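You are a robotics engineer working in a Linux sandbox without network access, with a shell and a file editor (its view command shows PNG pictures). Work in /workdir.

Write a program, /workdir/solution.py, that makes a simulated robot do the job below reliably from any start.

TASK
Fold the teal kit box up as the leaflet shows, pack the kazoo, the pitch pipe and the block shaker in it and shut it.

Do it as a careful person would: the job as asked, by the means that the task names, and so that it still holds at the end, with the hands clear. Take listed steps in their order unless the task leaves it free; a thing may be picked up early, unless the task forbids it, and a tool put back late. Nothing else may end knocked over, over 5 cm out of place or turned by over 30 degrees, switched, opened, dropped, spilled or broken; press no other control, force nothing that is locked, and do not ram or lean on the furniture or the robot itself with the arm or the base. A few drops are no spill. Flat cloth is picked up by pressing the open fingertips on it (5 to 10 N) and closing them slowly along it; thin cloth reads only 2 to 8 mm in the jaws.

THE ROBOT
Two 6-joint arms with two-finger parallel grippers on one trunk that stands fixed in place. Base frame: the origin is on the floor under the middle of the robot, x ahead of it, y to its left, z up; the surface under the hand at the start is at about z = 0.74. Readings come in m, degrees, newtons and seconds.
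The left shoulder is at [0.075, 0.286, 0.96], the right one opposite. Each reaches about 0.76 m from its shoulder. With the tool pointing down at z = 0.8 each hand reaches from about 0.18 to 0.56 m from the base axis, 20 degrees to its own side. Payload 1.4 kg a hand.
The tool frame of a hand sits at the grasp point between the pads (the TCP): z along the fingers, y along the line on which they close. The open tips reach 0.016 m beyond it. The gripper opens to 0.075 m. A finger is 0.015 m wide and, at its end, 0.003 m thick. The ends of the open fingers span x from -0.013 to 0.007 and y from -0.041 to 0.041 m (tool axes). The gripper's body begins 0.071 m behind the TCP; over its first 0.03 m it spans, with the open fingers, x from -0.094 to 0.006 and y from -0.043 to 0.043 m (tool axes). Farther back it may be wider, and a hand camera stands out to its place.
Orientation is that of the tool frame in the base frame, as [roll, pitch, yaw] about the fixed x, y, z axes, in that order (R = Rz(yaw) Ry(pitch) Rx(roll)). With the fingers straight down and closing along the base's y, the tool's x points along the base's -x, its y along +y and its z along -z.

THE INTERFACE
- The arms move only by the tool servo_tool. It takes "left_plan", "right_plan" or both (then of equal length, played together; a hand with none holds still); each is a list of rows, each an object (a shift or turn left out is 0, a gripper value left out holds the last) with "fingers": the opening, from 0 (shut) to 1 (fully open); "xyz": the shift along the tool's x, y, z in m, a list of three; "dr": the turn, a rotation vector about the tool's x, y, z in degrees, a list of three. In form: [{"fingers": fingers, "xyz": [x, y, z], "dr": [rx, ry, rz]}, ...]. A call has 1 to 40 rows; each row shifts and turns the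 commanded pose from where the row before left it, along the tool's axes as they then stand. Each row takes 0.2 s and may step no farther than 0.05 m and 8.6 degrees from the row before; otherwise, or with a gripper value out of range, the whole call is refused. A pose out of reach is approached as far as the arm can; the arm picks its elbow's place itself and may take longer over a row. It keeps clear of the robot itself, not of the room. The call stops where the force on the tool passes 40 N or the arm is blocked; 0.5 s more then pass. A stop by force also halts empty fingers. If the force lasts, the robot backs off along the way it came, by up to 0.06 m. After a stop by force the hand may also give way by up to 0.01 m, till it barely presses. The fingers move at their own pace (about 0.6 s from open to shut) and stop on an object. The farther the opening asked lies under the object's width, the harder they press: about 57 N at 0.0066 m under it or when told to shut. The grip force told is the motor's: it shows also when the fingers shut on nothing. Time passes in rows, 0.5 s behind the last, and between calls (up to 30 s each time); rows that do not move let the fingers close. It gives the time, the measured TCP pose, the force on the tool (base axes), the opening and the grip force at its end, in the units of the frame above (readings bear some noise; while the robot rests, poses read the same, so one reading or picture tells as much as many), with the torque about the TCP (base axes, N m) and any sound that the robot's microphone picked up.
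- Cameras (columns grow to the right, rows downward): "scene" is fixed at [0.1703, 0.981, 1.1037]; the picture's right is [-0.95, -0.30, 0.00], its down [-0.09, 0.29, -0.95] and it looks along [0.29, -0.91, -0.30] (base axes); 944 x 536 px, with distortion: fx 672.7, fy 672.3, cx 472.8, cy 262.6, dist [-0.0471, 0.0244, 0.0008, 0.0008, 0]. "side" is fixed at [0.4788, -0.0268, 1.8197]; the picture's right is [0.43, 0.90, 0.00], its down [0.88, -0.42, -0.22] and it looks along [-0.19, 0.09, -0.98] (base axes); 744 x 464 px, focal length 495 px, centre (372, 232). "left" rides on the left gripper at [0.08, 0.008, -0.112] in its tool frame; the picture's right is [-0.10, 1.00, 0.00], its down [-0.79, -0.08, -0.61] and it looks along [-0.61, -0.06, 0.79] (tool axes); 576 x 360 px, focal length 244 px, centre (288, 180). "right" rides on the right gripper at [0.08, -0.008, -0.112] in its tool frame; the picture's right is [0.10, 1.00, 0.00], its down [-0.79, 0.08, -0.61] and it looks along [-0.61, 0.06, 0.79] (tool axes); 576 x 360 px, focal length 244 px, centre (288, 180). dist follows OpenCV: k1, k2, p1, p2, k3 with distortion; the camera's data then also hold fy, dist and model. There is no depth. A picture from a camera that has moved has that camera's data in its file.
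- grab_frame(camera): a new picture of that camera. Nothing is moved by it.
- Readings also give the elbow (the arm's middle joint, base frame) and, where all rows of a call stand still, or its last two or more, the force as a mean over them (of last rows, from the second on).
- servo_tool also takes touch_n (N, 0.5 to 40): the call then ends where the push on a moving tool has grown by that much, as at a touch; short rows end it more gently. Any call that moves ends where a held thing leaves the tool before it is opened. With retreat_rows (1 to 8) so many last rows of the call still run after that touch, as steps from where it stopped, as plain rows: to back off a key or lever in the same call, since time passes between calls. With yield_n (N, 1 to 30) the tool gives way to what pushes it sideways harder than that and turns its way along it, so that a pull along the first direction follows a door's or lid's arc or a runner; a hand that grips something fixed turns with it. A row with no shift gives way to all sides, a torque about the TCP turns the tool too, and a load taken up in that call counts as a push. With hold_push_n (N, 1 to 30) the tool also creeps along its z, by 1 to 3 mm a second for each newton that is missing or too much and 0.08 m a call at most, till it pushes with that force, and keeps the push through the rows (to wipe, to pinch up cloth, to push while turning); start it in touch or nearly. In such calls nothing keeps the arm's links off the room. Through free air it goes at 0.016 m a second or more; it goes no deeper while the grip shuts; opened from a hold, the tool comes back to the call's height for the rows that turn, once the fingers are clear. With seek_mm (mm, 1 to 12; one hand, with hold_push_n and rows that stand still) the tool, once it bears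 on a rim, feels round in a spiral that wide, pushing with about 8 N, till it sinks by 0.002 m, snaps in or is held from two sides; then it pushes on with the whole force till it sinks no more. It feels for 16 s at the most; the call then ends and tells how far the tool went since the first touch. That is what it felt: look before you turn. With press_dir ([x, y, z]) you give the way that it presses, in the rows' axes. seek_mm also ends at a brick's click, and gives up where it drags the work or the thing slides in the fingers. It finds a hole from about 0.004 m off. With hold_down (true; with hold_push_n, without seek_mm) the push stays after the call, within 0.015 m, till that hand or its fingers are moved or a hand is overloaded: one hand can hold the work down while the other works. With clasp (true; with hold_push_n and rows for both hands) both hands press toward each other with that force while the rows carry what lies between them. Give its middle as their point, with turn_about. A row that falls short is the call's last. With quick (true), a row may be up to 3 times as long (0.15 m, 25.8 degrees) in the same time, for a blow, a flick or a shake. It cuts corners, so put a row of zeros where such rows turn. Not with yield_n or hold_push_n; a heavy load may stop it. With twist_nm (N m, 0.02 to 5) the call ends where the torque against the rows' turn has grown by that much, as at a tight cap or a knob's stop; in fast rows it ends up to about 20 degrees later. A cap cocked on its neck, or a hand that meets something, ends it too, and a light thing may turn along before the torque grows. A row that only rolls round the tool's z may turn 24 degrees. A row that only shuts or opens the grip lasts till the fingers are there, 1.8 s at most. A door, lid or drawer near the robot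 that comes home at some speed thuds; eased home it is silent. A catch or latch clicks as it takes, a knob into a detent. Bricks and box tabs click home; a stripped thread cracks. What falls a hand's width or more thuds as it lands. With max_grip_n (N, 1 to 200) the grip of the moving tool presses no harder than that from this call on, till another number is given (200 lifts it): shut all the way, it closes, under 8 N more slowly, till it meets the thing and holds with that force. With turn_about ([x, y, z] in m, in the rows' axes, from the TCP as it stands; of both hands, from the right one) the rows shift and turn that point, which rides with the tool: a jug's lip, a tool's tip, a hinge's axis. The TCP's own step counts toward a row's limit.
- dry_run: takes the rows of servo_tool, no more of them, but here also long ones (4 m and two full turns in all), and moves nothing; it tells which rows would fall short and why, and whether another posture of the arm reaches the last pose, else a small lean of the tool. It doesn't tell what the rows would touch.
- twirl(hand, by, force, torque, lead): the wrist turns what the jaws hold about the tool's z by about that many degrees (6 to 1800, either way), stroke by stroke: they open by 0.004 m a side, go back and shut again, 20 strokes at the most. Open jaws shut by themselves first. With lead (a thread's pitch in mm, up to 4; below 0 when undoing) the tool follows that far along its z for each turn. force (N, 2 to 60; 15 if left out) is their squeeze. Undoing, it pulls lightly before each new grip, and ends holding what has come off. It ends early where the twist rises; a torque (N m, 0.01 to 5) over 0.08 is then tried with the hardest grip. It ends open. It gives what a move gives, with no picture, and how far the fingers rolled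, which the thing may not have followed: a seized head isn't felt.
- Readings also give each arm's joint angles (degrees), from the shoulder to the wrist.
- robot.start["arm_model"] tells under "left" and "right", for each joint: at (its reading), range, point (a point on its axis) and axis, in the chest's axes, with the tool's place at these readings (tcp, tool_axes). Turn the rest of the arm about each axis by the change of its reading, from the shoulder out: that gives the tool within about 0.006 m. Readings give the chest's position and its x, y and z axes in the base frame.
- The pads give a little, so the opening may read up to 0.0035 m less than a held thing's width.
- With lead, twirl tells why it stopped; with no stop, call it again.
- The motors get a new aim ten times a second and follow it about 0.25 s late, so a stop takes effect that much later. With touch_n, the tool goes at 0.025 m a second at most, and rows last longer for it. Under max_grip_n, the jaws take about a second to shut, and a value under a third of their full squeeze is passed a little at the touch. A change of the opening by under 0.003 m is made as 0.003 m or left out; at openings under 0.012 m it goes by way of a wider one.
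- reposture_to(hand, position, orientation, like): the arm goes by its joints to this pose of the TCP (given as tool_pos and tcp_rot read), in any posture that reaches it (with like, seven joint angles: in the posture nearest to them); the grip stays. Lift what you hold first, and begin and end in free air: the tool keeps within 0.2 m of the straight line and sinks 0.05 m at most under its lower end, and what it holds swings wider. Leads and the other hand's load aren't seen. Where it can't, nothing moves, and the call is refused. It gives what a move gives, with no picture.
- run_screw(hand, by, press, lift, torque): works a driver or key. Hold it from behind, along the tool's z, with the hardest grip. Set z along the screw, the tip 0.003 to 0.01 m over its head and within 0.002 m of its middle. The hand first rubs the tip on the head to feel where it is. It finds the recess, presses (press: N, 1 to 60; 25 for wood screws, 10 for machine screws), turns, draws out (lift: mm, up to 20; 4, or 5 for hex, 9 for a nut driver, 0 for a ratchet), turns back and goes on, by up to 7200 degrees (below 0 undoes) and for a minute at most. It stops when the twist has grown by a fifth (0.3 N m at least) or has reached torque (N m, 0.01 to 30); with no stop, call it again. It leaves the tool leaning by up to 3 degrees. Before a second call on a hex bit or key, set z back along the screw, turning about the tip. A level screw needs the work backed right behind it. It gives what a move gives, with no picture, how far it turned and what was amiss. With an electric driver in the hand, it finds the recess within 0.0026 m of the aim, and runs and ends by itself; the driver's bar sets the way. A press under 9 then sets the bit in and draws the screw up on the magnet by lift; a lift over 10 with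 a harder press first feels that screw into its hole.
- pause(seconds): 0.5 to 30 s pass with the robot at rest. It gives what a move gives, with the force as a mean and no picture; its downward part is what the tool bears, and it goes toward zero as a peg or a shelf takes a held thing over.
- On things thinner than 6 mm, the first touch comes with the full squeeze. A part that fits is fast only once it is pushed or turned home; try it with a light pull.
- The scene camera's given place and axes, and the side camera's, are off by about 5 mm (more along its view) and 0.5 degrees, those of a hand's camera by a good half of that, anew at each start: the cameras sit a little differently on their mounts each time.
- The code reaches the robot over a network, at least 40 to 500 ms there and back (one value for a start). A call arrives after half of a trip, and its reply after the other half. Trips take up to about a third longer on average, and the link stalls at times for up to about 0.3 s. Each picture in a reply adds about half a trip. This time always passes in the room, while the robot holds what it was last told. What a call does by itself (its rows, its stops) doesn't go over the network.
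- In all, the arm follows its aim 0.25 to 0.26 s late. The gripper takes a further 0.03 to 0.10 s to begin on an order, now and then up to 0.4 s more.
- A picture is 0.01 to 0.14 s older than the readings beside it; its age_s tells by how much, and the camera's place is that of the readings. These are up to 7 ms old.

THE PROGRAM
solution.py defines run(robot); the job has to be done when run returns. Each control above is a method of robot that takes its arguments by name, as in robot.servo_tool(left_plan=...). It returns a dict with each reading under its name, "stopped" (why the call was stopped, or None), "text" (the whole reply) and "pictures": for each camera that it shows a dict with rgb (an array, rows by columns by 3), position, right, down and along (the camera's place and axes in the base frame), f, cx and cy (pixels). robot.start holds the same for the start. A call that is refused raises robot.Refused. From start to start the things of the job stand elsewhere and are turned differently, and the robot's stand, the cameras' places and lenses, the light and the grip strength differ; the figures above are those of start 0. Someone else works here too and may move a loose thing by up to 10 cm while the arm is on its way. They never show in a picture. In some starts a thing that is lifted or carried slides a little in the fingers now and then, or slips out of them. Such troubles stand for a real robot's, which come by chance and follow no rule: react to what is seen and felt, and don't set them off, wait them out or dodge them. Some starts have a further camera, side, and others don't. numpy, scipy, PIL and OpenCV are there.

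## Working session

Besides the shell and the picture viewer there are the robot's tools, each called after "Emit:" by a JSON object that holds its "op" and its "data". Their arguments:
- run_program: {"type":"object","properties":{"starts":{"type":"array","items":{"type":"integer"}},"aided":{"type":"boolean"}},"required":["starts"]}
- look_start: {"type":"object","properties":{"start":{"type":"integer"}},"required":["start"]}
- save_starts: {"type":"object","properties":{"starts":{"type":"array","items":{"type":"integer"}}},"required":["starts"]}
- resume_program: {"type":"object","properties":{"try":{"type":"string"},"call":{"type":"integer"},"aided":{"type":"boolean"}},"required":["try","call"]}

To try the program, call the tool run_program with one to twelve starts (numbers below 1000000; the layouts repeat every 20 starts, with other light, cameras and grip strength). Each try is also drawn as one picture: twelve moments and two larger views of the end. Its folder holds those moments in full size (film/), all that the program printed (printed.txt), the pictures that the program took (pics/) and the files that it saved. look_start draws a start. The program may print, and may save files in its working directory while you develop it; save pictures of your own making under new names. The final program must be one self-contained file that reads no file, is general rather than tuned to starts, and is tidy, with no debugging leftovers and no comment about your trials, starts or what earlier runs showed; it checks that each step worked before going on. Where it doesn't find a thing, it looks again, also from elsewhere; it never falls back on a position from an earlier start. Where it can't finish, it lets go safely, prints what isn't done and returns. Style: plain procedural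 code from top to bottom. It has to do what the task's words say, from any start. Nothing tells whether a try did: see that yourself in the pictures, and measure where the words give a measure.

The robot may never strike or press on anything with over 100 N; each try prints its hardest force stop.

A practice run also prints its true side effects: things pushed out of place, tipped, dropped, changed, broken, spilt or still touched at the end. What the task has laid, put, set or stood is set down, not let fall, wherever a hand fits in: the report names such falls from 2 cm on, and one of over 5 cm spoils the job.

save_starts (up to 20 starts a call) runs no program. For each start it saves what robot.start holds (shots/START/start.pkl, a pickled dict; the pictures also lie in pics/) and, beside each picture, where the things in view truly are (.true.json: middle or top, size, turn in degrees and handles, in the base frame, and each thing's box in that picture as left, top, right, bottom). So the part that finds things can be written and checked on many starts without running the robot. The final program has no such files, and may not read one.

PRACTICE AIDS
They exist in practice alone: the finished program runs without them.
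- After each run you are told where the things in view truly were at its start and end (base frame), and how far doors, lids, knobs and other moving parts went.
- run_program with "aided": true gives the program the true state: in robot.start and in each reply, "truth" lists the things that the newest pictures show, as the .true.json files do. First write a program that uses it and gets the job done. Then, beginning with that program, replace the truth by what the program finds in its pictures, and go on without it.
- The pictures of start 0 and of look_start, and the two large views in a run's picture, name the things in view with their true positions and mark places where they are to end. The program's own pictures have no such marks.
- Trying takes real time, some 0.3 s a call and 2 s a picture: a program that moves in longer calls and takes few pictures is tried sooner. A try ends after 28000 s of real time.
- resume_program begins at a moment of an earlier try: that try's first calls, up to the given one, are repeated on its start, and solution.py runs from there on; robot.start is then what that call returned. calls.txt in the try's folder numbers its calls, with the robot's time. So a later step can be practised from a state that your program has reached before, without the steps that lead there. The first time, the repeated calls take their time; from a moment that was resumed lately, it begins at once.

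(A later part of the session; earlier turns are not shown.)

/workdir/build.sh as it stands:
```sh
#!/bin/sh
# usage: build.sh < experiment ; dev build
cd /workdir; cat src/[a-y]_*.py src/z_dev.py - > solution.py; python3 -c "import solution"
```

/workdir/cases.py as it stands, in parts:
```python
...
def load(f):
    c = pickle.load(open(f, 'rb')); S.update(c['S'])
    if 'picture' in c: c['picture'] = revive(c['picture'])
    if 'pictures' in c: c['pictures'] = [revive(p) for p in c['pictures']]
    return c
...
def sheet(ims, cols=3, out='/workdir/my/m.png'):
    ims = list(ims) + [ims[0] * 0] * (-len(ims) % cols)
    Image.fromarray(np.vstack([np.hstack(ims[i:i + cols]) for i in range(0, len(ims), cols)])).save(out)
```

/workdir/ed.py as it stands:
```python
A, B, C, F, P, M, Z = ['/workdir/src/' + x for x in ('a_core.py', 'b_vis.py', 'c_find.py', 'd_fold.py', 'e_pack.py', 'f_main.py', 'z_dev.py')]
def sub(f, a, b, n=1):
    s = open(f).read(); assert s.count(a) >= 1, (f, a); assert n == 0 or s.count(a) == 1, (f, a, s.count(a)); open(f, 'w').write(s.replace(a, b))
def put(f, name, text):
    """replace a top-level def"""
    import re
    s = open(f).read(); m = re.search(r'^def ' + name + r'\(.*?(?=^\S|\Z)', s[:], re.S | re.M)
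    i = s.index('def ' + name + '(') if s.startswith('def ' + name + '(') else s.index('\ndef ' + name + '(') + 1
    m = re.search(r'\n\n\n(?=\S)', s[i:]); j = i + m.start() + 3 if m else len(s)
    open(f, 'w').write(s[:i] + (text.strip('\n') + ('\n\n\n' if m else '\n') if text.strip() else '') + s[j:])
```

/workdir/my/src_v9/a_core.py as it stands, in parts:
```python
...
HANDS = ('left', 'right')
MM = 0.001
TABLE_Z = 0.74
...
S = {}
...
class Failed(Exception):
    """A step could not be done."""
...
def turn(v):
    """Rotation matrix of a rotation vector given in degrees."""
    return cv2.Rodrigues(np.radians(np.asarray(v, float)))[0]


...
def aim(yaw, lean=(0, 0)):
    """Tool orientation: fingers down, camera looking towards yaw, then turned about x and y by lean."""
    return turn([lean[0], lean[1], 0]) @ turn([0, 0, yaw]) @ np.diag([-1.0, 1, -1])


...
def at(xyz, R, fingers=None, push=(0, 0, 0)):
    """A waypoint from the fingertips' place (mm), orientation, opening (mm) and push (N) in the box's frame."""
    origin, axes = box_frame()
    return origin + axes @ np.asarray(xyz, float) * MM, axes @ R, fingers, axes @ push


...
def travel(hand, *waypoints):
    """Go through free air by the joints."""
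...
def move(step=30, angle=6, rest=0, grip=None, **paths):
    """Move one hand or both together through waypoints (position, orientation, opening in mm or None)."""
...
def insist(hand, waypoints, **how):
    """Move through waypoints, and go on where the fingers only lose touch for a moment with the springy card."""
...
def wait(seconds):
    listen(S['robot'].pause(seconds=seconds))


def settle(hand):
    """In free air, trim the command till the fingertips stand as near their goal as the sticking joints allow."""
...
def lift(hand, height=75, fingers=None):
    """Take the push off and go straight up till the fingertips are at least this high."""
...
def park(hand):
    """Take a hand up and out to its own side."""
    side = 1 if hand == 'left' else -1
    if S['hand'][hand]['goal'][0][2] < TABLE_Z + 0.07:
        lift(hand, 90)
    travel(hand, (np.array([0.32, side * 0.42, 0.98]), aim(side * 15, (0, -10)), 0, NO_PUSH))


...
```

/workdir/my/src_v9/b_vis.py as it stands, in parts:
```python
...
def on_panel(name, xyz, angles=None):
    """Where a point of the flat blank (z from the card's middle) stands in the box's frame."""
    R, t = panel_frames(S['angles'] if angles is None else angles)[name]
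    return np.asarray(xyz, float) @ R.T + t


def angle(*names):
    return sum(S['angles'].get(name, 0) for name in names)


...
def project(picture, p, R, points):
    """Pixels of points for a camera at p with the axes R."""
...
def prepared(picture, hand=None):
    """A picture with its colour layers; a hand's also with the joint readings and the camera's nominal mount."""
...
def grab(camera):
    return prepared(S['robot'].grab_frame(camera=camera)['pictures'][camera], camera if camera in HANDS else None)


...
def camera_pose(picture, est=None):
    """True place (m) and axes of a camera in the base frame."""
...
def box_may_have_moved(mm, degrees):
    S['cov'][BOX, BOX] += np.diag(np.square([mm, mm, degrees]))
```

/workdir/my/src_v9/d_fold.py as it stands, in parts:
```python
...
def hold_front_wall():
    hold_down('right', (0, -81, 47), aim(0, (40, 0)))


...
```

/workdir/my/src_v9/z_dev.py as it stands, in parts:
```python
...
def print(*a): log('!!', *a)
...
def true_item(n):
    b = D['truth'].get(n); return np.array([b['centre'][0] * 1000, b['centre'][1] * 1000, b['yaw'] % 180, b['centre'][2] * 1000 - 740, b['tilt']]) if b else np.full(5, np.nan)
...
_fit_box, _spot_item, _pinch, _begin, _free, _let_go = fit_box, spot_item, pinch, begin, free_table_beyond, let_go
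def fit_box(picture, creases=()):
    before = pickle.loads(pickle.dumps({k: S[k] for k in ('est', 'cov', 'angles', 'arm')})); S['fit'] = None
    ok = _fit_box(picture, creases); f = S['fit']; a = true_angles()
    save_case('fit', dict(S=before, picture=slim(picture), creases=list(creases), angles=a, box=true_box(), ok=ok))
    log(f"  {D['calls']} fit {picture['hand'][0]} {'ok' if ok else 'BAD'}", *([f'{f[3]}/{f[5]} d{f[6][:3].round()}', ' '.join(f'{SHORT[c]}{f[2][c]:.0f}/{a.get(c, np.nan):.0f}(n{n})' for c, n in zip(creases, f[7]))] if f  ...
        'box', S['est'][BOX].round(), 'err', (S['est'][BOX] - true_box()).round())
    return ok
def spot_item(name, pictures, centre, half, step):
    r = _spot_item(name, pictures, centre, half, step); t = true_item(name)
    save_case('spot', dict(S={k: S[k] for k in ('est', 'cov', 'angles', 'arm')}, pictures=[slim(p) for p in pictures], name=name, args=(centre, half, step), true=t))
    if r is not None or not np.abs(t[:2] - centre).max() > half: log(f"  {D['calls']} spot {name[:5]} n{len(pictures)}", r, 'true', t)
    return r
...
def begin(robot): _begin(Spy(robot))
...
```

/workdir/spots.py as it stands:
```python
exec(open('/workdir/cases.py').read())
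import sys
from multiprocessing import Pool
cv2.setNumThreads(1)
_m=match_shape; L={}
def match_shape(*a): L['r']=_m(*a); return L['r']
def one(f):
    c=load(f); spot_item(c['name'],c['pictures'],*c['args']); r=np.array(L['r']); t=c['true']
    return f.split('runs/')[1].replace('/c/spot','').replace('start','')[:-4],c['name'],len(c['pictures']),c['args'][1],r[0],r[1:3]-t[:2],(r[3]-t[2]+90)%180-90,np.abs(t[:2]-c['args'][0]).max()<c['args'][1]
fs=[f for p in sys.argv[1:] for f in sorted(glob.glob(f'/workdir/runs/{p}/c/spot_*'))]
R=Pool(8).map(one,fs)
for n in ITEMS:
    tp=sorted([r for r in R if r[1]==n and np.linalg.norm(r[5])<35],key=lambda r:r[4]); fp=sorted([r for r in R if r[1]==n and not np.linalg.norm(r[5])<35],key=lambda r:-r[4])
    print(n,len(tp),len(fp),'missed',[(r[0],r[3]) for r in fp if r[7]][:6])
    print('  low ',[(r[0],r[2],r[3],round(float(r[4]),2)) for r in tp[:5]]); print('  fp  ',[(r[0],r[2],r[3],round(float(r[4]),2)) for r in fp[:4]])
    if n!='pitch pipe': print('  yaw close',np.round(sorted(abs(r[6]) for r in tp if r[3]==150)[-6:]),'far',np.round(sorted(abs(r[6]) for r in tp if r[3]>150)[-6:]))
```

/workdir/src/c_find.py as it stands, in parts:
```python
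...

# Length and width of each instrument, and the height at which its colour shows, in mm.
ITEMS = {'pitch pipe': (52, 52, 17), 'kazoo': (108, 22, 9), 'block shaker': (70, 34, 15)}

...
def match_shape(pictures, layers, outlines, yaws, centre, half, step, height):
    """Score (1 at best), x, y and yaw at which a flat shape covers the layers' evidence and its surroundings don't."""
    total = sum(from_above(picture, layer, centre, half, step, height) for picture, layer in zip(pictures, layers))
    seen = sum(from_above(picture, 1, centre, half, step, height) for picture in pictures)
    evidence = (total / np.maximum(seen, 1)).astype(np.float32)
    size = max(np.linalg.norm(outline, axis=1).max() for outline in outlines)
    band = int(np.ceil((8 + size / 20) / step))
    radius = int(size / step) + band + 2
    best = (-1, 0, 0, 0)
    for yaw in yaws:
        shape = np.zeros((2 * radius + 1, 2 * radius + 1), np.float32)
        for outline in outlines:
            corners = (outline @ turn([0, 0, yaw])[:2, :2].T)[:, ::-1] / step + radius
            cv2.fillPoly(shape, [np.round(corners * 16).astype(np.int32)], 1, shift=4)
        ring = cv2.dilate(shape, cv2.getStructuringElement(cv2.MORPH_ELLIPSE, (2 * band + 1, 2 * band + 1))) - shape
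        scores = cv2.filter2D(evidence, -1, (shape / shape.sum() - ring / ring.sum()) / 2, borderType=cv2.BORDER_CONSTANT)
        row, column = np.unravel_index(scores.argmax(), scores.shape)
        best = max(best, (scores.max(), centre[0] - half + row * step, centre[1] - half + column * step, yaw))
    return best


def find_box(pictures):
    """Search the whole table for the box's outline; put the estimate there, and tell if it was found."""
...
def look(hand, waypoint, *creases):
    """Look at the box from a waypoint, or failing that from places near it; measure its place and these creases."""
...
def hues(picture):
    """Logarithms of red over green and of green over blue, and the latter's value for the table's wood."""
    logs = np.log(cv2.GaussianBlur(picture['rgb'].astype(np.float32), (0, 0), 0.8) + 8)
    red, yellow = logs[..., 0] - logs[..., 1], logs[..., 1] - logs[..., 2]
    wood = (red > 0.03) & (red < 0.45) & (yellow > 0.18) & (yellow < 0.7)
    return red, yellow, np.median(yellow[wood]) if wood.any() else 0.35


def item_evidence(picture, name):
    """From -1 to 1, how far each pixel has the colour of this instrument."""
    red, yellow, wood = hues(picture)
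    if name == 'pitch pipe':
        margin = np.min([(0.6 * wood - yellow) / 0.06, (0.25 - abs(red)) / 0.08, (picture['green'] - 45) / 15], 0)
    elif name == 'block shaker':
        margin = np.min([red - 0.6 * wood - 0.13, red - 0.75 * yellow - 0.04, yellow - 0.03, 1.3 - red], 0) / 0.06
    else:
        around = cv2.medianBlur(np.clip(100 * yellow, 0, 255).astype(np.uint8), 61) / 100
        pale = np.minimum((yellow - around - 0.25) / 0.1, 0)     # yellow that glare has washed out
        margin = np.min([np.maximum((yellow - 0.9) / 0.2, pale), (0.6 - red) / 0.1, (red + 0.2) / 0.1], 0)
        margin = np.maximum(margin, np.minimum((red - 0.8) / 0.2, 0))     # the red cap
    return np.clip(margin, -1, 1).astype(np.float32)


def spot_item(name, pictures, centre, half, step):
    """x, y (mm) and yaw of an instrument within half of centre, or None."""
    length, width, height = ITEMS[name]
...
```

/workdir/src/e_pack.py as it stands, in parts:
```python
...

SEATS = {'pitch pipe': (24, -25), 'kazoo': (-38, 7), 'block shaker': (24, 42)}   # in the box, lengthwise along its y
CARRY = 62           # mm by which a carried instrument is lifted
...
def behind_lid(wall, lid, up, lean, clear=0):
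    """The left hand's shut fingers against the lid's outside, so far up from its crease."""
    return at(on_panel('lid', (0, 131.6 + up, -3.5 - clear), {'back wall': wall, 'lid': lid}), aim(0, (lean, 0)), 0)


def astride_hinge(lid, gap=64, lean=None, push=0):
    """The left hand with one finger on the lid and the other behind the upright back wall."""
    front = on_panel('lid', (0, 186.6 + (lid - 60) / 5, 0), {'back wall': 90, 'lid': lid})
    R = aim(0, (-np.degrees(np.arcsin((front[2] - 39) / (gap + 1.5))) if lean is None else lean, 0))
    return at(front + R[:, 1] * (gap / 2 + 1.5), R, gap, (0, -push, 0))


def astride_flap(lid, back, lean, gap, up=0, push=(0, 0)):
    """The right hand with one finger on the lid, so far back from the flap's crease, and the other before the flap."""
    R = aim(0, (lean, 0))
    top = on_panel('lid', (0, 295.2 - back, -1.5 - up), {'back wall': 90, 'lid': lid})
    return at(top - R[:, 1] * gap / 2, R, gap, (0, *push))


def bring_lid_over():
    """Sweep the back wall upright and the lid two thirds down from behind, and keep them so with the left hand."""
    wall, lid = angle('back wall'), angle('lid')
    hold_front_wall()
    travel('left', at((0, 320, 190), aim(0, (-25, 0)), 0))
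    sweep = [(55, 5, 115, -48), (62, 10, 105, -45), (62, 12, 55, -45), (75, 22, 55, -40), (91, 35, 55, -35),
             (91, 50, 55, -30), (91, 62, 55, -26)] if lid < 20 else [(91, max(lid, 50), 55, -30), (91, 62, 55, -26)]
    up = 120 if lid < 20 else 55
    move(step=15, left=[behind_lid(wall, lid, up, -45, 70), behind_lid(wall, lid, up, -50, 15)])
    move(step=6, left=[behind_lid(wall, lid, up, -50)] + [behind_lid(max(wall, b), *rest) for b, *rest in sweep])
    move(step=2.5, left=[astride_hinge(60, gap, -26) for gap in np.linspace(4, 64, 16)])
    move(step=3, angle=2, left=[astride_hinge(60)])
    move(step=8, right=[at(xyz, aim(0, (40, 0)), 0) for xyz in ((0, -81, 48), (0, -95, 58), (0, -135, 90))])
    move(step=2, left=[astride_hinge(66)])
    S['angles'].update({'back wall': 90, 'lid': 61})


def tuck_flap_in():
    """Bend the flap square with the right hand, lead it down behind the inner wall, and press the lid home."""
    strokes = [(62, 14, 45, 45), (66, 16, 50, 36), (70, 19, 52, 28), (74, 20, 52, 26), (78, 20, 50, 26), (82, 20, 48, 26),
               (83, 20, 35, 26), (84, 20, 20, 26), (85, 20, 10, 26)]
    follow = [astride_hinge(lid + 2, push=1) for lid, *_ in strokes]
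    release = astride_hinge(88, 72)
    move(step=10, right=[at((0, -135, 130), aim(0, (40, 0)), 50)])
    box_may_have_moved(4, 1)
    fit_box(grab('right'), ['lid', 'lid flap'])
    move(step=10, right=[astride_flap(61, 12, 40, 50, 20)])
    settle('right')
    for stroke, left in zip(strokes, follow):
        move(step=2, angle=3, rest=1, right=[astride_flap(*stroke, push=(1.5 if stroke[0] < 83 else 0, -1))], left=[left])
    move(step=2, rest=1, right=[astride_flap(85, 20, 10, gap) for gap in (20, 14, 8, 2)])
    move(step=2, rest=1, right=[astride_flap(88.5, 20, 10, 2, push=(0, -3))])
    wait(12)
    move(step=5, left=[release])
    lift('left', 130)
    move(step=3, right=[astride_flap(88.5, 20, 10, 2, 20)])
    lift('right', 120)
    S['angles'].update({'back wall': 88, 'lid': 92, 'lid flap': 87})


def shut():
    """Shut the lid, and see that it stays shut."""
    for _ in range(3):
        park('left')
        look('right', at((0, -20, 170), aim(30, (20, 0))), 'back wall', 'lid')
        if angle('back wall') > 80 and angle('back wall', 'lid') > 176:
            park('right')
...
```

```bash
cd /workdir
python3 - <<'E'
exec(open('/workdir/ed.py').read())
sub(P,"'pitch pipe': (24, -25), 'kazoo': (-38, 7), 'block shaker': (24, 42)","'pitch pipe': (24, -38), 'kazoo': (-38, 2), 'block shaker': (24, 34)")
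put(P,'astride_hinge','''def astride_hinge(lid, gap=72, lean=None, push=(0, 0)):
    """The left hand with one finger on the lid and the other behind the upright back wall."""
    front = on_panel('lid', (0, 197 + (lid - 60) / 5, -1), {'back wall': 90, 'lid': lid})
    R = aim(0, (lid - 97 if lean is None else lean, 0))
    return at(front + R[:, 1] * (gap / 2 + 1.5), R, gap, (0, *push))
''')
put(P,'astride_flap','''def before_flap(y, z, push=0):
    """The right hand's shut fingers, the lower end of their nearly upright flank at this place."""
    return at((0, y - 3, z), aim(0, (26, 0)), 0, (0, push, 0))
''')
put(P,'bring_lid_over','''def bring_lid_over():
    """Sweep the back wall upright and the lid two thirds down from behind, and keep them so with the left hand."""
    wall, lid = angle('back wall'), angle('lid')
    hold_front_wall()
    travel('left', at((0, 320, 190), aim(0, (-25, 0)), 0))
    sweep = [(55, 5, 115, -48), (62, 10, 105, -45), (62, 12, 55, -45), (75, 22, 55, -40), (91, 35, 55, -35)]
    sweep, up = (sweep, 120) if lid < 20 else ([(85, min(lid, 50), 25, -40)], 25)
    move(step=15, left=[behind_lid(wall, lid, up, -45, 70), behind_lid(wall, lid, up, -50, 15)])
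    move(step=6, left=[behind_lid(wall, lid, up, -50)] + [behind_lid(max(wall, b), *rest) for b, *rest in sweep]
         + [behind_lid(91, 50, 62, -30), behind_lid(91, 62, 62, -26)])
    move(step=2.5, left=[astride_hinge(60, gap, -24) for gap in np.linspace(4, 75, 16)])
    move(step=3, angle=2, left=[astride_hinge(60, 75)])
    move(step=8, right=[at(xyz, aim(0, (40, 0)), 0) for xyz in ((0, -81, 48), (0, -95, 58), (0, -135, 90))])
    insist('left', [astride_hinge(66, push=(-1, -0.5))], step=2)
    S['angles'].update({'back wall': 90, 'lid': 65})
''')
put(P,'tuck_flap_in','''def tuck_flap_in():
    """Bend the flap square by its edge with the right hand, and press the lid down so that the edge slides into the box."""
    def edge(flap):
        return on_panel('lid flap', (0, 331.2, -1.5), {**S['angles'], 'lid flap': flap})[1:]

    move(step=10, right=[at((0, -135, 130), aim(0, (40, 0)), 50)])
    box_may_have_moved(4, 1)
    fit_box(grab('right'), ['lid'])
    move(step=10, right=[before_flap(*edge(50) - [30, 15]), before_flap(*edge(50) - [12, 22])])
    settle('right')
    flaps = np.linspace(50, 168 - angle('lid'), 8)
    move(step=3, rest=1, right=[before_flap(edge(flap)[0] + 3, max(edge(flap)[1] - 22, 54), (flap - 50) / 40) for flap in flaps])
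    move(step=1.5, angle=1.5, rest=2, right=[before_flap(-73, 54, 1.5)], left=[astride_hinge(83, push=(-1.5, -5))])
    move(step=3, right=[before_flap(-92, 56)], left=[astride_hinge(83, push=(-1.5, -1))])


def press_lid_home():
    """Press with one fingertip on the lid and the other on the front wall, which leaves the lid flush."""
    def pose(z, push=0):
        return at((0, -74, z), aim(0, (3, 0)), 14, (0, 0, -push))

    move(step=8, right=[before_flap(-92, 90), pose(85)])
    move(step=3, right=[pose(48), pose(48, 7)])
    wait(10)
    move(step=5, left=[astride_hinge(86, 75)])
    lift('left', 130)
    lift('right', 120)
    S['angles'].update({'back wall': 87, 'lid': 93, 'lid flap': 87})
''')
put(P,'shut','''def is_shut():
    """Look at the box from the front, clear of a lid that has sprung up, and tell if the lid lies level."""
    box_may_have_moved(8, 2)
    look('right', at((-20, -130, 150), aim(40, (20, 0))), 'back wall', 'lid')
    return angle('back wall') > 75 and angle('back wall', 'lid') > 176


def shut():
    """Shut the lid, and see that it stays shut."""
    for _ in range(4):
        park('left')
        if angle('lid') > 20 and is_shut():
            park('right')
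            return
        bring_lid_over()
        tuck_flap_in()
        press_lid_home()
        wait(5)
    raise Failed('the lid does not stay shut')
''')
E
python3 - <<'E'
exec(open('/workdir/cases.py').read())
ims=[]
for pat,name in (('089_start12/c/spot_702_*','block shaker'),('089_start12/c/spot_724_*','block shaker'),('087_start0/c/spot_0[4-6]*','block shaker')):
    for f in glob.glob('/workdir/runs/'+pat):
        c=load(f)
        if c['name']==name:
            p=c['pictures'][0]; e=item_evidence(p,name)*p['usable']
            ims+=[p['rgb'][:200,138:438],np.repeat(((e+1)*127).astype(np.uint8)[...,None],3,2)[:200,138:438]]; break
sheet(ims[::2]+ims[1::2],3)
E
```

```text
(no output)
```

View /workdir/my/m.png

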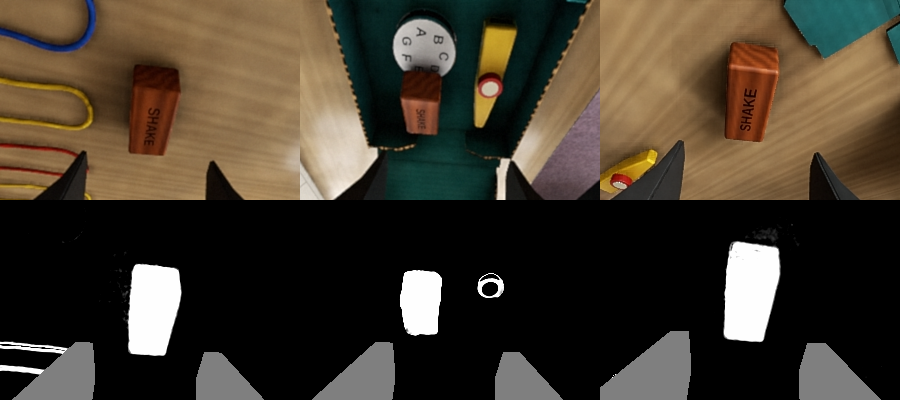

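```bash
cd /workdir && python3 - <<'E'
exec(open('/workdir/ed.py').read())
sub(C,"""# Length and width of each instrument, and the height at which its colour shows, in mm.
ITEMS = {'pitch pipe': (52, 52, 17), 'kazoo': (108, 22, 9), 'block shaker': (70, 34, 15)}""","""# Length and width of each instrument, and the heights between which its colour shows, in mm.
ITEMS = {'pitch pipe': (52, 52, (16, 18)), 'kazoo': (108, 22, (0, 13)), 'block shaker': (70, 34, (0, 30))}""")
put(C,'spot_item','''def footprint(name):
    """An instrument's outline, lengthwise along x."""
    corners = {'pitch pipe': [(np.cos(a), np.sin(a)) for a in np.linspace(0, 2 * np.pi, 24)],
               'kazoo': [(1, 1), (0, 1), (-1, 0.4), (-1, -0.4), (0, -1), (1, -1)],
               'block shaker': [(1, 1), (-1, 1), (-1, -1), (1, -1)]}
    return np.array(corners[name]) * ITEMS[name][:2] / 2


def shadow(name, picture, xy, yaw):
    """The outline, about its middle, of the piece of table that an instrument at this place hides from a camera."""
    eye = camera_pose(picture)[0] / MM - [*xy, TABLE_Z / MM]
    outline = footprint(name) @ turn([0, 0, yaw])[:2, :2].T
    points = [eye[:2] + (outline - eye[:2]) * eye[2] / (eye[2] - height) for height in ITEMS[name][2]]
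    return cv2.convexHull(np.concatenate(points).astype(np.float32))[:, 0]


def spot_item(name, pictures, centre, half, step):
    """x, y (mm) and yaw of an instrument within half of centre, or None. It is sought as a flat shape and fitted as a solid."""
    span = {'pitch pipe': 1, 'kazoo': 360, 'block shaker': 180}[name]
    layers = [item_evidence(picture, name) for picture in pictures]
    rough, *xy, _ = match_shape(pictures, layers, [footprint(name)], range(0, span, 6), centre, half, step, np.mean(ITEMS[name][2]))
    score, *place = max(match_shape([picture], [layer], [shadow(name, picture, xy, yaw)], [0], xy, 110, 1.5, 0)[:3] + (yaw,)
                        for picture, layer in zip(pictures, layers) for yaw in range(0, span, 3))
    return np.array(place, float) if rough > 0.38 and score > 0.55 else None
''')
E
python3 - <<'E'
s=open('/workdir/spots.py').read()
s=s.replace("def match_shape(*a): L['r']=_m(*a); return L['r']","def match_shape(*a): r=_m(*a); L['r'].append(r); return r")
s=s.replace("c=load(f); spot_item(c['name'],c['pictures'],*c['args']); r=np.array(L['r']); t=c['true']","c=load(f); L['r']=[]; g=spot_item(c['name'],c['pictures'],*c['args']); r=np.array(max(L['r'][1:])); r[3]=g[2] if g is not None else np.nan; t=c['true']; L['rough']=L['r'][0][0]")
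s=s.replace("<c['args'][1]\n","<c['args'][1],round(float(L['rough']),2)\n").replace("round(float(r[4]),2))","round(float(r[4]),2),r[8])").replace("Pool(8)","Pool(2)")
s=s.replace("R=Pool","fs=[f for f in fs if not ('087_' in f and int(f.split('spot_')[1][:3])>700)]\nR=Pool")
s+="print([(r[0],r[3],r[5].round().tolist()) for r in R if r[1]=='block shaker' and r[4]>0.55 and r[0][4:6]=='12'])\n"
open('/workdir/spots.py','w').write(s)
E
time python3 spots.py '08[3579]_*'
```

```text
pitch pipe 41 14 missed [('085_13_020_8', 420), ('087_3_028_8', 420), ('085_3_024_8', 420)]
  low  [('087_3_626_84', 1, 150, 0.54, 0.54), ('087_5_682_95', 1, 130, 0.59, 0.6), ('087_8_697_86', 1, 130, 0.59, 0.6), ('087_5_608_70', 1, 130, 0.61, 0.62), ('087_0_589_72', 1, 130, 0.61, 0.62)]
  fp   [('085_13_020_8', 2, 420, 0.57, 0.58), ('087_3_028_8', 2, 420, 0.49, 0.5), ('085_3_024_8', 2, 420, 0.48, 0.47), ('089_12_636_69', 1, 130, 0.46, 0.41)]
kazoo 60 18 missed [('087_12_699_85', 420)]
  low  [('087_5_633_80', 2, 420, 0.33, 0.34), ('087_5_635_81', 3, 420, 0.33, 0.35), ('087_5_637_82', 4, 420, 0.33, 0.35), ('087_5_640_83', 5, 420, 0.33, 0.35), ('087_5_643_84', 6, 420, 0.33, 0.35)]
  fp   [('087_12_699_85', 2, 420, 0.39, 0.39), ('087_3_617_80', 1, 130, 0.27, 0.23), ('087_3_645_88', 1, 130, 0.2, 0.2), ('087_16_679_68', 1, 130, 0.2, 0.19)]
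  yaw close [1. 1. 1. 2. 3. 3.] far [nan nan nan nan  3.  3.]
block shaker 21 23 missed []
  low  [('087_12_024_10', 2, 420, 0.49, 0.58), ('085_12_020_10', 2, 420, 0.51, 0.57), ('087_5_028_10', 2, 420, 0.7, 0.52), ('085_13_020_10', 2, 420, 0.75, 0.65), ('087_12_048_12', 1, 150, 0.8, 0.63)]
  fp   [('087_3_617_81', 1, 130, 0.29, 0.28), ('089_12_665_77', 1, 130, 0.28, 0.17), ('089_12_636_71', 1, 130, 0.28, 0.19), ('087_16_679_69', 1, 130, 0.28, 0.2)]
  yaw close [0. 3. 3. 6. 6. 6.] far [1. 1. 2. 2. 3. 5.]
[('085_12_046_12', 150, [-2.0, 3.0]), ('085_12_048_13', 150, [-4.0, 3.0]), ('085_12_050_14', 150, [-1.0, 0.0]), ('087_12_048_12', 150, [-2.0, 2.0]), ('087_12_050_13', 150, [-2.0, 3.0]), ('089_12_697_84', 150, [5.0, 2.0]), ('089_12_702_85', 150, [4.0, 6.0]), ('089_12_724_90', 130, [-3.0, 19.0])]
real	1m27.004s
user	2m46.766s
sys	0m1.235s
```

```bash
cd /workdir && python3 - <<'E'
exec(open('/workdir/cases.py').read())
ims=[]
for pat in ('087_start3/c/spot_626_84','087_start5/c/spot_682_95','087_start3/c/spot_028_8','085_start13/c/spot_020_8','087_start12/c/spot_024_10'):
    c=load('/workdir/runs/'+pat+'.pkl'); name=c['name']
    for p in c['pictures']:
        e=item_evidence(p,name)*p['usable']; u,v=project(p,*camera_pose(p),np.r_[c['true'][:2]*MM,0.75]).astype(int); u=np.clip(u-60,0,456); v=np.clip(v-60,0,240)
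        ims+=[p['rgb'][v:v+120,u:u+120],np.repeat(((e+1)*127).astype(np.uint8)[...,None],3,2)[v:v+120,u:u+120]]
sheet(ims[::2]+ims[1::2],len(ims)//2)
E
```

```text
(no output)
```

View /workdir/my/m.png

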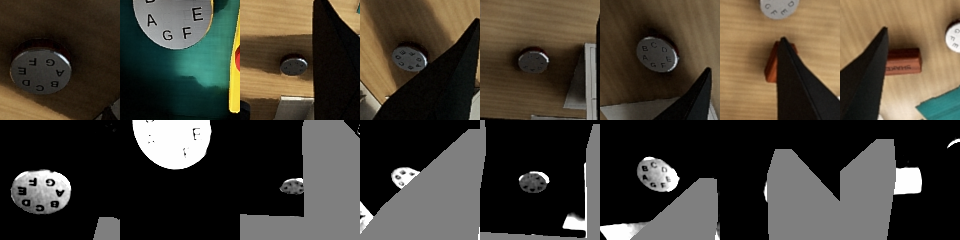

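```bash
cd /workdir && python3 - <<'E'
exec(open('/workdir/ed.py').read())
sub(C,"(picture['green'] - 45) / 15","(picture['green'] - 22) / 8")
sub(C,"""        scores = cv2.filter2D(evidence, -1, (shape / shape.sum() - ring / ring.sum()) / 2, borderType=cv2.BORDER_CONSTANT)
""","""        inside, around = (cv2.filter2D(evidence, -1, part / part.sum(), borderType=cv2.BORDER_CONSTANT) for part in (shape, ring))
        scores = np.minimum(inside, -around) / 2 + (inside - around) / 4
""")
sub(C,"rough > 0.38 and score > 0.55","rough > 0.25 and score > 0.42")
E
sed -i '$d' spots.py; python3 spots.py '08[3579]_*'; ls *.py | tr '\n' ' '
```

```text
pitch pipe 44 11 missed []
  low  [('087_5_682_95', 1, 130, 0.58, 0.59), ('087_0_589_72', 1, 130, 0.6, 0.6), ('087_8_697_86', 1, 130, 0.6, 0.6), ('087_5_608_70', 1, 130, 0.6, 0.61), ('087_5_655_86', 1, 130, 0.6, 0.61)]
  fp   [('087_5_547_61', 1, 130, 0.39, 0.25), ('087_12_636_69', 1, 130, 0.37, 0.34), ('089_12_636_69', 1, 130, 0.33, 0.34), ('087_0_557_65', 1, 130, 0.31, 0.26)]
kazoo 39 39 missed [('087_0_666_99', 150), ('087_0_623_85', 150), ('087_0_673_101', 150), ('087_0_598_77', 150), ('087_0_641_91', 150), ('087_0_616_83', 150)]
  low  [('087_5_662_90', 3, 420, 0.13, 0.12), ('087_5_664_91', 4, 420, 0.13, 0.12), ('087_12_694_84', 1, 150, 0.28, 0.29), ('087_12_692_82', 1, 130, 0.37, 0.36), ('087_5_628_79', 1, 150, 0.4, 0.41)]
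  fp   [('087_0_666_99', 1, 150, 0.33, 0.35), ('087_0_623_85', 1, 150, 0.32, 0.37), ('087_0_673_101', 1, 150, 0.32, 0.36), ('087_0_598_77', 1, 150, 0.32, 0.35)]
  yaw close [nan nan  0.  2.  3.  3.] far [1. 2. 2. 2. 3. 3.]
block shaker 21 23 missed []
  low  [('087_12_024_10', 2, 420, 0.47, 0.54), ('085_12_020_10', 2, 420, 0.49, 0.56), ('087_12_048_12', 1, 150, 0.69, 0.51), ('087_5_028_10', 2, 420, 0.7, 0.46), ('087_8_022_10', 2, 420, 0.73, 0.5)]
  fp   [('087_3_617_81', 1, 130, 0.12, 0.11), ('087_0_589_74', 1, 130, 0.08, 0.09), ('087_3_599_75', 1, 130, 0.08, 0.08), ('087_16_679_69', 1, 130, 0.08, 0.09)]
  yaw close [3. 3. 3. 6. 6. 6.] far [2. 2. 3. 5. 6. 6.]
cal1.py cal2.py cases.py dev0.py ed.py exp.py exp043.py exp046.py exp051.py exp052.py exp056.py exp059.py exp063.py exp069.py exp071.py exp072.py exp080.py exp081.py exp082.py exp083.py hand1.py kin.py kin0.py lag.py lay.py mont.py off.py reach.py rect.py rmap.py solution.py spots.py tab.py tab2.py tab3.py tips.py top.py vis0.py 
```

```bash
cd /workdir && python3 - <<'E'
exec(open('/workdir/cases.py').read())
ims=[]
for pat in ('087_start0/c/spot_666_99','087_start0/c/spot_598_77','087_start12/c/spot_694_84','087_start12/c/spot_692_82','087_start5/c/spot_628_79'):
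    c=load('/workdir/runs/'+pat+'.pkl'); name=c['name']
    for p in c['pictures']:
        e=item_evidence(p,name)*p['usable']; u,v=project(p,*camera_pose(p),np.r_[c['true'][:2]*MM,0.75]).astype(int); 
        r,y,w=hues(p); print(pat,w.round(2),[(round(float(r[v+d,u]),2),round(float(y[v+d,u]),2)) for d in (0,10,20,30,40)])
        u=np.clip(u-60,0,456); v=np.clip(v-100,0,180)
        ims+=[p['rgb'][v:v+180,u:u+120],np.repeat(((e+1)*127).astype(np.uint8)[...,None],3,2)[v:v+180,u:u+120]]
sheet(ims,10)
E
```

```text
087_start0/c/spot_666_99 0.34 [(0.65, 0.05), (0.21, 0.37), (0.18, 0.24), (0.25, 0.3), (0.74, 0.19)]
087_start0/c/spot_598_77 0.34 [(0.57, 0.17), (0.19, 0.31), (0.2, 0.26), (0.3, 0.37), (0.7, 0.15)]
087_start12/c/spot_694_84 0.32 [(0.27, 1.16), (1.78, 0.13), (0.06, 0.13), (0.42, 0.44), (0.18, 0.8)]
087_start12/c/spot_692_82 0.32 [(0.69, 1.15), (0.9, 0.18), (0.05, 0.13), (0.31, 0.7), (0.18, 0.81)]
087_start5/c/spot_628_79 0.34 [(1.24, 0.14), (0.03, 0.1), (0.2, 0.68), (0.1, 0.65), (-0.01, 0.26)]
```

View /workdir/my/m.png

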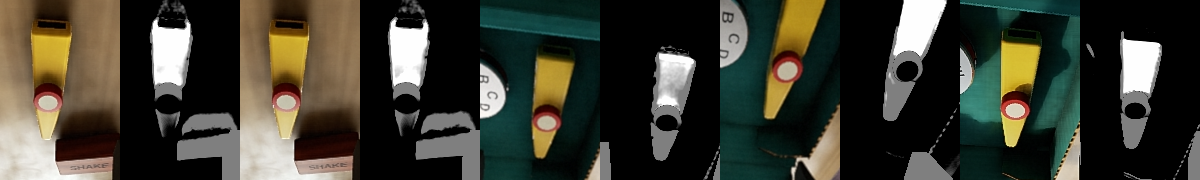

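```bash
cd /workdir && python3 - <<'E'
exec(open('/workdir/ed.py').read())
sub(C,"""        pale = np.minimum((yellow - around - 0.25) / 0.1, 0)     # yellow that glare has washed out
""","""        pale = np.minimum((yellow - around - 0.18) / 0.08, np.maximum((yellow - wood - 0.2) / 0.15, 0))   # washed out by glare
        cap = cv2.morphologyEx(np.minimum((red - 0.55) / 0.1, 0), cv2.MORPH_CLOSE, np.ones((21, 21)))
""")
sub(C,"""        margin = np.min([np.maximum((yellow - 0.9) / 0.2, pale), (0.6 - red) / 0.1, (red + 0.2) / 0.1], 0)
        margin = np.maximum(margin, np.minimum((red - 0.8) / 0.2, 0))     # the red cap
""","""        margin = np.maximum(np.min([np.maximum((yellow - 0.9) / 0.2, pale), (0.6 - red) / 0.1, (red + 0.2) / 0.1], 0), cap)
""")
E
python3 spots.py '08[3579]_*'
cat > findbox.py <<'E'
exec(open('/workdir/cases.py').read())
import json
_m=match_shape; L={}
def match_shape(*a): L['r']=_m(*a); return L['r']
class R: pass
o=[]
for d in sorted(glob.glob('/workdir/shots/*')):
    r=R(); r.start=pickle.load(open(d+'/start.pkl','rb')); begin(r)
    find_box([prepared(p,c if c in HANDS else None) for c,p in r.start['pictures'].items()])
    T=[t for f in glob.glob(d+'/pics/*.true.json') for t in (lambda x: x if isinstance(x,list) else x['things'])(json.load(open(f))) if t['name']=='teal kit box'][0]
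    o.append((round(float(L['r'][0]),2),int(np.hypot(L['r'][1]-T['centre'][0]*1e3,L['r'][2]-T['centre'][1]*1e3)),int(L['r'][3]-T['yaw'])))
print(o)
E
python3 findbox.py
```

```text
pitch pipe 44 11 missed []
  low  [('087_5_682_95', 1, 130, 0.58, 0.59), ('087_0_589_72', 1, 130, 0.6, 0.6), ('087_8_697_86', 1, 130, 0.6, 0.6), ('087_5_608_70', 1, 130, 0.6, 0.61), ('087_5_655_86', 1, 130, 0.6, 0.61)]
  fp   [('087_5_547_61', 1, 130, 0.39, 0.25), ('087_12_636_69', 1, 130, 0.37, 0.34), ('089_12_636_69', 1, 130, 0.33, 0.34), ('087_0_557_65', 1, 130, 0.31, 0.26)]
kazoo 54 24 missed [('087_0_598_77', 150), ('087_0_648_93', 150), ('087_0_666_99', 150), ('087_0_641_91', 150), ('087_0_616_83', 150), ('087_0_591_75', 150)]
  low  [('087_0_673_101', 1, 150, 0.44, 0.47), ('087_5_687_98', 2, 420, 0.51, 0.48), ('087_5_689_99', 3, 420, 0.51, 0.49), ('087_5_691_100', 4, 420, 0.51, 0.49), ('087_5_694_101', 5, 420, 0.51, 0.49)]
  fp   [('087_0_598_77', 1, 150, 0.46, 0.46), ('087_0_648_93', 1, 150, 0.45, 0.47), ('087_0_666_99', 1, 150, 0.45, 0.46), ('087_0_641_91', 1, 150, 0.45, 0.47)]
  yaw close [1. 1. 2. 2. 2. 3.] far [2. 2. 2. 2. 3. 3.]
block shaker 21 23 missed []
  low  [('087_12_024_10', 2, 420, 0.47, 0.54), ('085_12_020_10', 2, 420, 0.49, 0.56), ('087_12_048_12', 1, 150, 0.69, 0.51), ('087_5_028_10', 2, 420, 0.7, 0.46), ('087_8_022_10', 2, 420, 0.73, 0.5)]
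  fp   [('087_3_617_81', 1, 130, 0.12, 0.11), ('087_0_589_74', 1, 130, 0.08, 0.09), ('087_3_599_75', 1, 130, 0.08, 0.08), ('087_16_679_69', 1, 130, 0.08, 0.09)]
  yaw close [3. 3. 3. 6. 6. 6.] far [2. 2. 3. 5. 6. 6.]
[(0.75, 14, 0), (0.63, 2, 0), (0.68, 6, -2), (0.63, 7, 0), (0.71, 0, 0), (0.74, 2, 0), (0.62, 9, -1), (0.79, 7, -2), (0.81, 13, 0), (0.86, 9, 1), (0.78, 11, 0), (0.83, 10, -2), (0.87, 7, 1), (0.62, 2, -1), (0.77, 6, 0), (0.67, 3, -2), (0.79, 3, 0), (0.66, 9, 0), (0.73, 2, 0), (0.62, 7, -1)]
```

```bash
cd /workdir && python3 - <<'E'
exec(open('/workdir/ed.py').read())
sub(C,"'block shaker': (70, 34, (0, 30))}","'block shaker': (70, 34, (0, 30))}\nSHAPES = {**ITEMS, 'kazoo cap': (21, 21, (13, 26))}")
put(C,'item_evidence','''def item_evidence(picture, name):
    """From -1 to 1, how far each pixel has the colour of this instrument."""
    red, yellow, wood = hues(picture)
    cap = cv2.morphologyEx((red - 0.55) / 0.1, cv2.MORPH_CLOSE, np.ones((21, 21)))
    if name == 'pitch pipe':
        margin = np.min([(0.6 * wood - yellow) / 0.06, (0.25 - abs(red)) / 0.08, (picture['green'] - 22) / 8], 0)
    elif name == 'block shaker':
        margin = np.min([red - 0.6 * wood - 0.13, red - 0.75 * yellow - 0.04, yellow - 0.03, 1.3 - red], 0) / 0.06
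    elif name == 'kazoo':
        around = cv2.medianBlur(np.clip(100 * yellow, 0, 255).astype(np.uint8), 61) / 100
        pale = np.minimum((yellow - around - 0.18) / 0.08, np.maximum((yellow - wood - 0.2) / 0.15, 0))   # under glare
        body = np.min([np.maximum((yellow - 0.9) / 0.2, pale), (0.6 - red) / 0.1, (red + 0.2) / 0.1], 0)
        margin = np.maximum(body, np.minimum(cap, 0))
    else:
        margin = cap
    return np.clip(margin, -1, 1).astype(np.float32)
''')
put(C,'footprint','''def footprint(name):
    """An instrument's outline, lengthwise along x."""
    circle = [(np.cos(a), np.sin(a)) for a in np.linspace(0, 2 * np.pi, 24)]
    corners = {'kazoo': [(1, 1), (0, 1), (-1, 0.4), (-1, -0.4), (0, -1), (1, -1)],
               'block shaker': [(1, 1), (-1, 1), (-1, -1), (1, -1)]}
    return np.array(corners.get(name, circle)) * SHAPES[name][:2] / 2
''')
sub(C,"for height in ITEMS[name][2]]","for height in SHAPES[name][2]]")
put(C,'spot_item','''def spot_item(name, pictures, centre, half, step):
    """x, y (mm) and yaw of an instrument within half of centre, or None.

    It is sought as a flat shape and then fitted as a solid. The kazoo's middle is told by its red cap.
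    """
    span = {'kazoo': 360, 'block shaker': 180}.get(name, 1)
    layers = [item_evidence(picture, name) for picture in pictures]
    rough, *xy, _ = match_shape(pictures, layers, [footprint(name)], range(0, span, 6), centre, half, step, np.mean(SHAPES[name][2]))
    score, *place = max(match_shape([picture], [layer], [shadow(name, picture, xy, yaw)], [0], xy, SHAPES[name][0] + 30, 1.5, 0)[:3] + (yaw,)
                        for picture, layer in zip(pictures, layers) for yaw in range(0, span, 3))
    if rough < 0.2 or score < 0.4:
        return None
    if name == 'kazoo':
        cap = spot_item('kazoo cap', pictures, place[:2], 75, 1.5)
        return None if cap is None else np.r_[cap[:2], place[2]]
    return np.array(place, float)
''')
sub(Z,"    r = _spot_item(name, pictures, centre, half, step); t = true_item(name)\n","    r = _spot_item(name, pictures, centre, half, step); t = true_item(name)\n    if name not in ITEMS: return r\n")
E
cat > spots2.py <<'E'
exec(open('/workdir/cases.py').read())
import sys
_m=match_shape; L={}
def match_shape(*a): r=_m(*a); L['r'].append((round(float(r[0]),2),a[5])); return r
o=[]
for f in [f for p in sys.argv[1:] for f in sorted(glob.glob(f'/workdir/runs/{p}/c/spot_*'))]:
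    if pickle.load(open(f,'rb'))['name']!='kazoo' or ('087_' in f and int(f.split('spot_')[1][:3])>700): continue
    c=load(f); t=c['true']
    if np.abs(t[:2]-c['args'][0]).max()>c['args'][1] or len(c['pictures'])>2: continue
    L['r']=[]; g=spot_item('kazoo',c['pictures'],*c['args'])
    cap=[s for s,h in L['r'] if h in (75,51)]
    o.append(f.split('runs/')[1].replace('/c/spot','').replace('start','')[1:-7]+f" {max(s for s,h in L['r'] if h==138)} {cap[:1]+[max(cap[1:])] if cap else ''} {None if g is None else (g[:2]-t[:2]).round().astype(int)}")
print('; '.join(o))
E
python3 spots2.py '08[79]_*'
```

```text
87_0_02 0.62 [0.7, 0.89] [ 14 -11]; 87_0_591 0.45 [0.67, 0.25] None; 87_0_596 0.58 [0.76, 0.89] [ 10 -10]; 87_0_598 0.45 [0.69, 0.3] None; 87_0_603 0.57 [0.78, 0.86] [ 10 -10]; 87_0_616 0.45 [0.66, 0.25] None; 87_0_621 0.57 [0.77, 0.85] [ 10 -10]; 87_0_623 0.45 [0.66, 0.31] None; 87_0_628 0.58 [0.78, 0.86] [ 10 -10]; 87_0_641 0.46 [0.67, 0.27] None; 87_0_646 0.57 [0.76, 0.87] [ 10 -10]; 87_0_648 0.45 [0.67, 0.27] None; 87_0_653 0.58 [0.76, 0.87] [ 10 -10]; 87_0_666 0.45 [0.68, 0.29] None; 87_0_671_ 0.57 [0.76, 0.87] [ 10 -10]; 87_0_673_ 0.44 [0.68, 0.29] None; 87_0_678_ 0.58 [0.74, 0.89] [ 10 -10]; 87_12_02 0.7 [0.86, 0.89] [1 2]; 87_12_671 0.67 [0.65, 0.76] [2 8]; 87_12_692 0.68 [0.71, 0.86] [-6  5]; 87_12_694 0.69 [0.72, 0.69] [-7  9]; 87_12_699 0.57 [0.43, 0.1] None; 87_16_02 0.67 [0.83, 0.91] [6 0]; 87_3_02 0.65 [0.5, 0.62] [ 9 -8]; 87_3_650 0.63 [0.84, 0.88] [ 9 -7]; 87_3_659 0.67 [0.85, 0.88] [ 9 -7]; 87_3_676 0.67 [0.52, 0.77] [10 -8]; 87_3_694 0.67 [0.65, 0.89] [18 -3]; 87_3_699 0.7 [0.58, 0.76] [20  0]; 87_5_02 0.69 [0.73, 0.8] [ -7 -17]; 87_5_610 0.7 [0.65, 0.8] [ -4 -16]; 87_5_626 0.68 [0.7, 0.9] [ 4 -9]; 87_5_628 0.67 [0.67, 0.75] [ 5 -4]; 87_5_633 0.52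 [0.48, 0.16] None; 87_5_655 0.68 [0.73, 0.89] [ 3 -8]; 87_5_660 0.55 [0.49, 0.18] None; 87_5_682 0.66 [0.72, 0.9] [ 3 -8]; 87_5_687 0.52 [0.44, 0.12] None; 87_8_02 0.57 [0.41, 0.51] [-12   2]; 87_8_027 0.61 [0.52, 0.84] [-10   4]; 89_12_670 0.68 [0.67, 0.76] [1 8]; 89_12_692 0.71 [0.74, 0.76] [-6  6]; 89_12_724 0.71 [0.76, 0.74] [-6  5]
```

```bash
cd /workdir && python3 - <<'E'
exec(open('/workdir/ed.py').read())
sub(C,"xy, SHAPES[name][0] + 30, 1.5, 0)","xy, 130, 1.5, 0)")
E
sed -i "s/cap=\[s for s,h in L\['r'\] if h in (75,51)\]/cap=[s for s,h in L['r'][-2:]]/; s/ {max(s for s,h in L\['r'\] if h==138)}//" spots2.py; python3 spots2.py '087_start0' '087_start5' | cut -c1-900; echo 'def exp(robot): go(robot, 11, 12, same_start(87, 10))' | ./build.sh
```

```text
87_0_02 [0.91, 0.06] [ 13 -12]; 87_0_591 [0.68, 0.35] None; 87_0_596 [0.48, 0.88] [ 12 -10]; 87_0_598 [0.71, 0.36] None; 87_0_603 [0.52, 0.86] [ 12 -10]; 87_0_616 [0.66, 0.32] None; 87_0_621 [0.52, 0.85] [ 10 -10]; 87_0_623 [0.66, 0.35] None; 87_0_628 [0.52, 0.85] [ 10 -10]; 87_0_641 [0.68, 0.34] None; 87_0_646 [0.53, 0.86] [ 10 -10]; 87_0_648 [0.7, 0.34] None; 87_0_653 [0.45, 0.86] [ 10 -10]; 87_0_666 [0.68, 0.34] None; 87_0_671_ [0.49, 0.87] [ 10 -10]; 87_0_673_ [0.69, 0.39] None; 87_0_678_ [0.45, 0.87] [ 10 -10]; 87_5_02 [0.54, 0.8] [ -6 -16]; 87_5_610 [0.65, 0.77] [ -4 -16]; 87_5_626 [0.72, 0.9] [ 5 -9]; 87_5_628 [0.67, 0.77] [ 4 -3]; 87_5_633 [0.16, 0.07] None; 87_5_655 [0.73, 0.88] [ 2 -7]; 87_5_660 [0.19, 0.09] None; 87_5_682 [0.72, 0.9] [ 3 -7]; 87_5_687 [0.13, 0.08] None
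```

Emit:
{"op": "resume_program", "data": {"try": "087_start12", "call": 633, "aided": true}}

```text
start 12: the program ran to its end; ended at 2042 s after 146 calls; force stops 0; side effects: none; picture: runs/090_start12/film.png
truly, at the start (base frame, m): teal kit box middle [0.36, 0.215, 0.741], turned 21.0 degrees; kazoo middle [0.305, -0.216, 0.753], turned 131.0 degrees; teal kit box inside top [0.36, 0.216, 0.743], turned 21.0 degrees; pitch pipe middle [0.376, -0.081, 0.749], turned 48.0 degrees; block shaker middle [0.485, -0.054, 0.755], turned -6.0 degrees; teal kit box left side middle [0.263, 0.177, 0.741], turned to 0.0 degrees (shut 90.0, open 0.0); teal kit box left front ear middle [0.304, 0.073, 0.741], turned to -0.0 degrees (shut 90.0, open 0.0); teal kit box front wall middle [0.4, 0.113, 0.741], turned to -0.0 degrees (shut 90.0, open 0.0); teal kit box wall top middle [0.41, 0.089, 0.741], turned to -0.0 degrees (shut 90.0, open 0.0); teal kit box inner wall middle [0.419, 0.065, 0.741], turned to 0.0 degrees (shut 90.0, open 0.0); teal kit box left back ear middle [0.224, 0.278, 0.741], turned to 0.0 degrees (shut 90.0, open 0.0); teal kit box back wall middle [0.321, 0.316, 0.741], turned to -0.0 degrees (shut 90.0, open 0.0); yellow patch lead middle [0.395, -0.407, 0.743]; blue patch lead middle [0.315, -0.407, 0.743]; teal kit box right side middle [0.458, 0.252, 0.741], turned to 0.0 degrees (shut 90.0, open 0.0); teal kit box right front ear middle [0.498, 0.148, 0.741], turned to -0.0 degrees (shut 90.0, open 0.0)
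truly, at the end (base frame, m): teal kit box middle [0.362, 0.082, 0.741], turned 0.0 degrees; kazoo middle [0.322, 0.081, 0.756], turned -89.0 degrees; teal kit box inside top [0.362, 0.083, 0.743], turned 0.0 degrees; block shaker middle [0.385, 0.105, 0.758], turned 90.0 degrees; blue patch lead middle [0.315, -0.407, 0.743]; blue patch plug middle [0.295, -0.512, 0.747], turned 111.0 degrees; blue patch plug middle [0.335, -0.512, 0.747], turned 12.0 degrees; yellow patch lead middle [0.395, -0.407, 0.743]; yellow patch plug middle [0.375, -0.512, 0.747], turned 171.0 degrees; yellow patch plug middle [0.415, -0.512, 0.747], turned 14.0 degrees; teal kit box lid flap middle [0.362, 0.134, 0.945], turned to -35.4 degrees (shut 90.0, open 0.0); teal kit box lid middle [0.362, 0.163, 0.853], turned to 59.8 degrees (shut 90.0, open 0.0); red patch plug middle [0.455, -0.512, 0.747], turned 128.0 degrees; red patch lead middle [0.475, -0.407, 0.743]; teal kit box left lid wing middle [0.286, 0.146, 0.849], turned to 92.2 degrees (shut 90.0, open 0.0); red patch plug middle [0.495, -0.512, 0.747], turned 130.0 degrees
truly, parts that move: teal kit box left side turns from 90 (shut) to 0 (open) degrees: 0 at the start, 0 to 89.6 on the way, 89.6 at the end; teal kit box left front ear turns from 90 (shut) to 0 (open) degrees: -0 at the start, -0 to -0 on the way, -0 at the end; teal kit box front wall turns from 90 (shut) to 0 (open) degrees: -0 at the start, -0 to 89.5 on the way, 89.5 at the end; teal kit box wall top turns from 90 (shut) to 0 (open) degrees: -0 at the start, -0 to 80.1 on the way, 79.9 at the end; teal kit box inner wall turns from 90 (shut) to 0 (open) degrees: 0 at the start, 0 to 99 on the way, 99 at the end; teal kit box left back ear turns from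 90 (shut) to 0 (open) degrees: 0 at the start, 0 to 90.1 on the way, 87.2 at the end; teal kit box back wall turns from 90 (shut) to 0 (open) degrees: -0 at the start, -0 to 90.6 on the way, 53.5 at the end; teal kit box right side turns from 90 (shut) to 0 (open) degrees: 0 at the start, 0 to 89.6 on the way, 89.6 at the end
```

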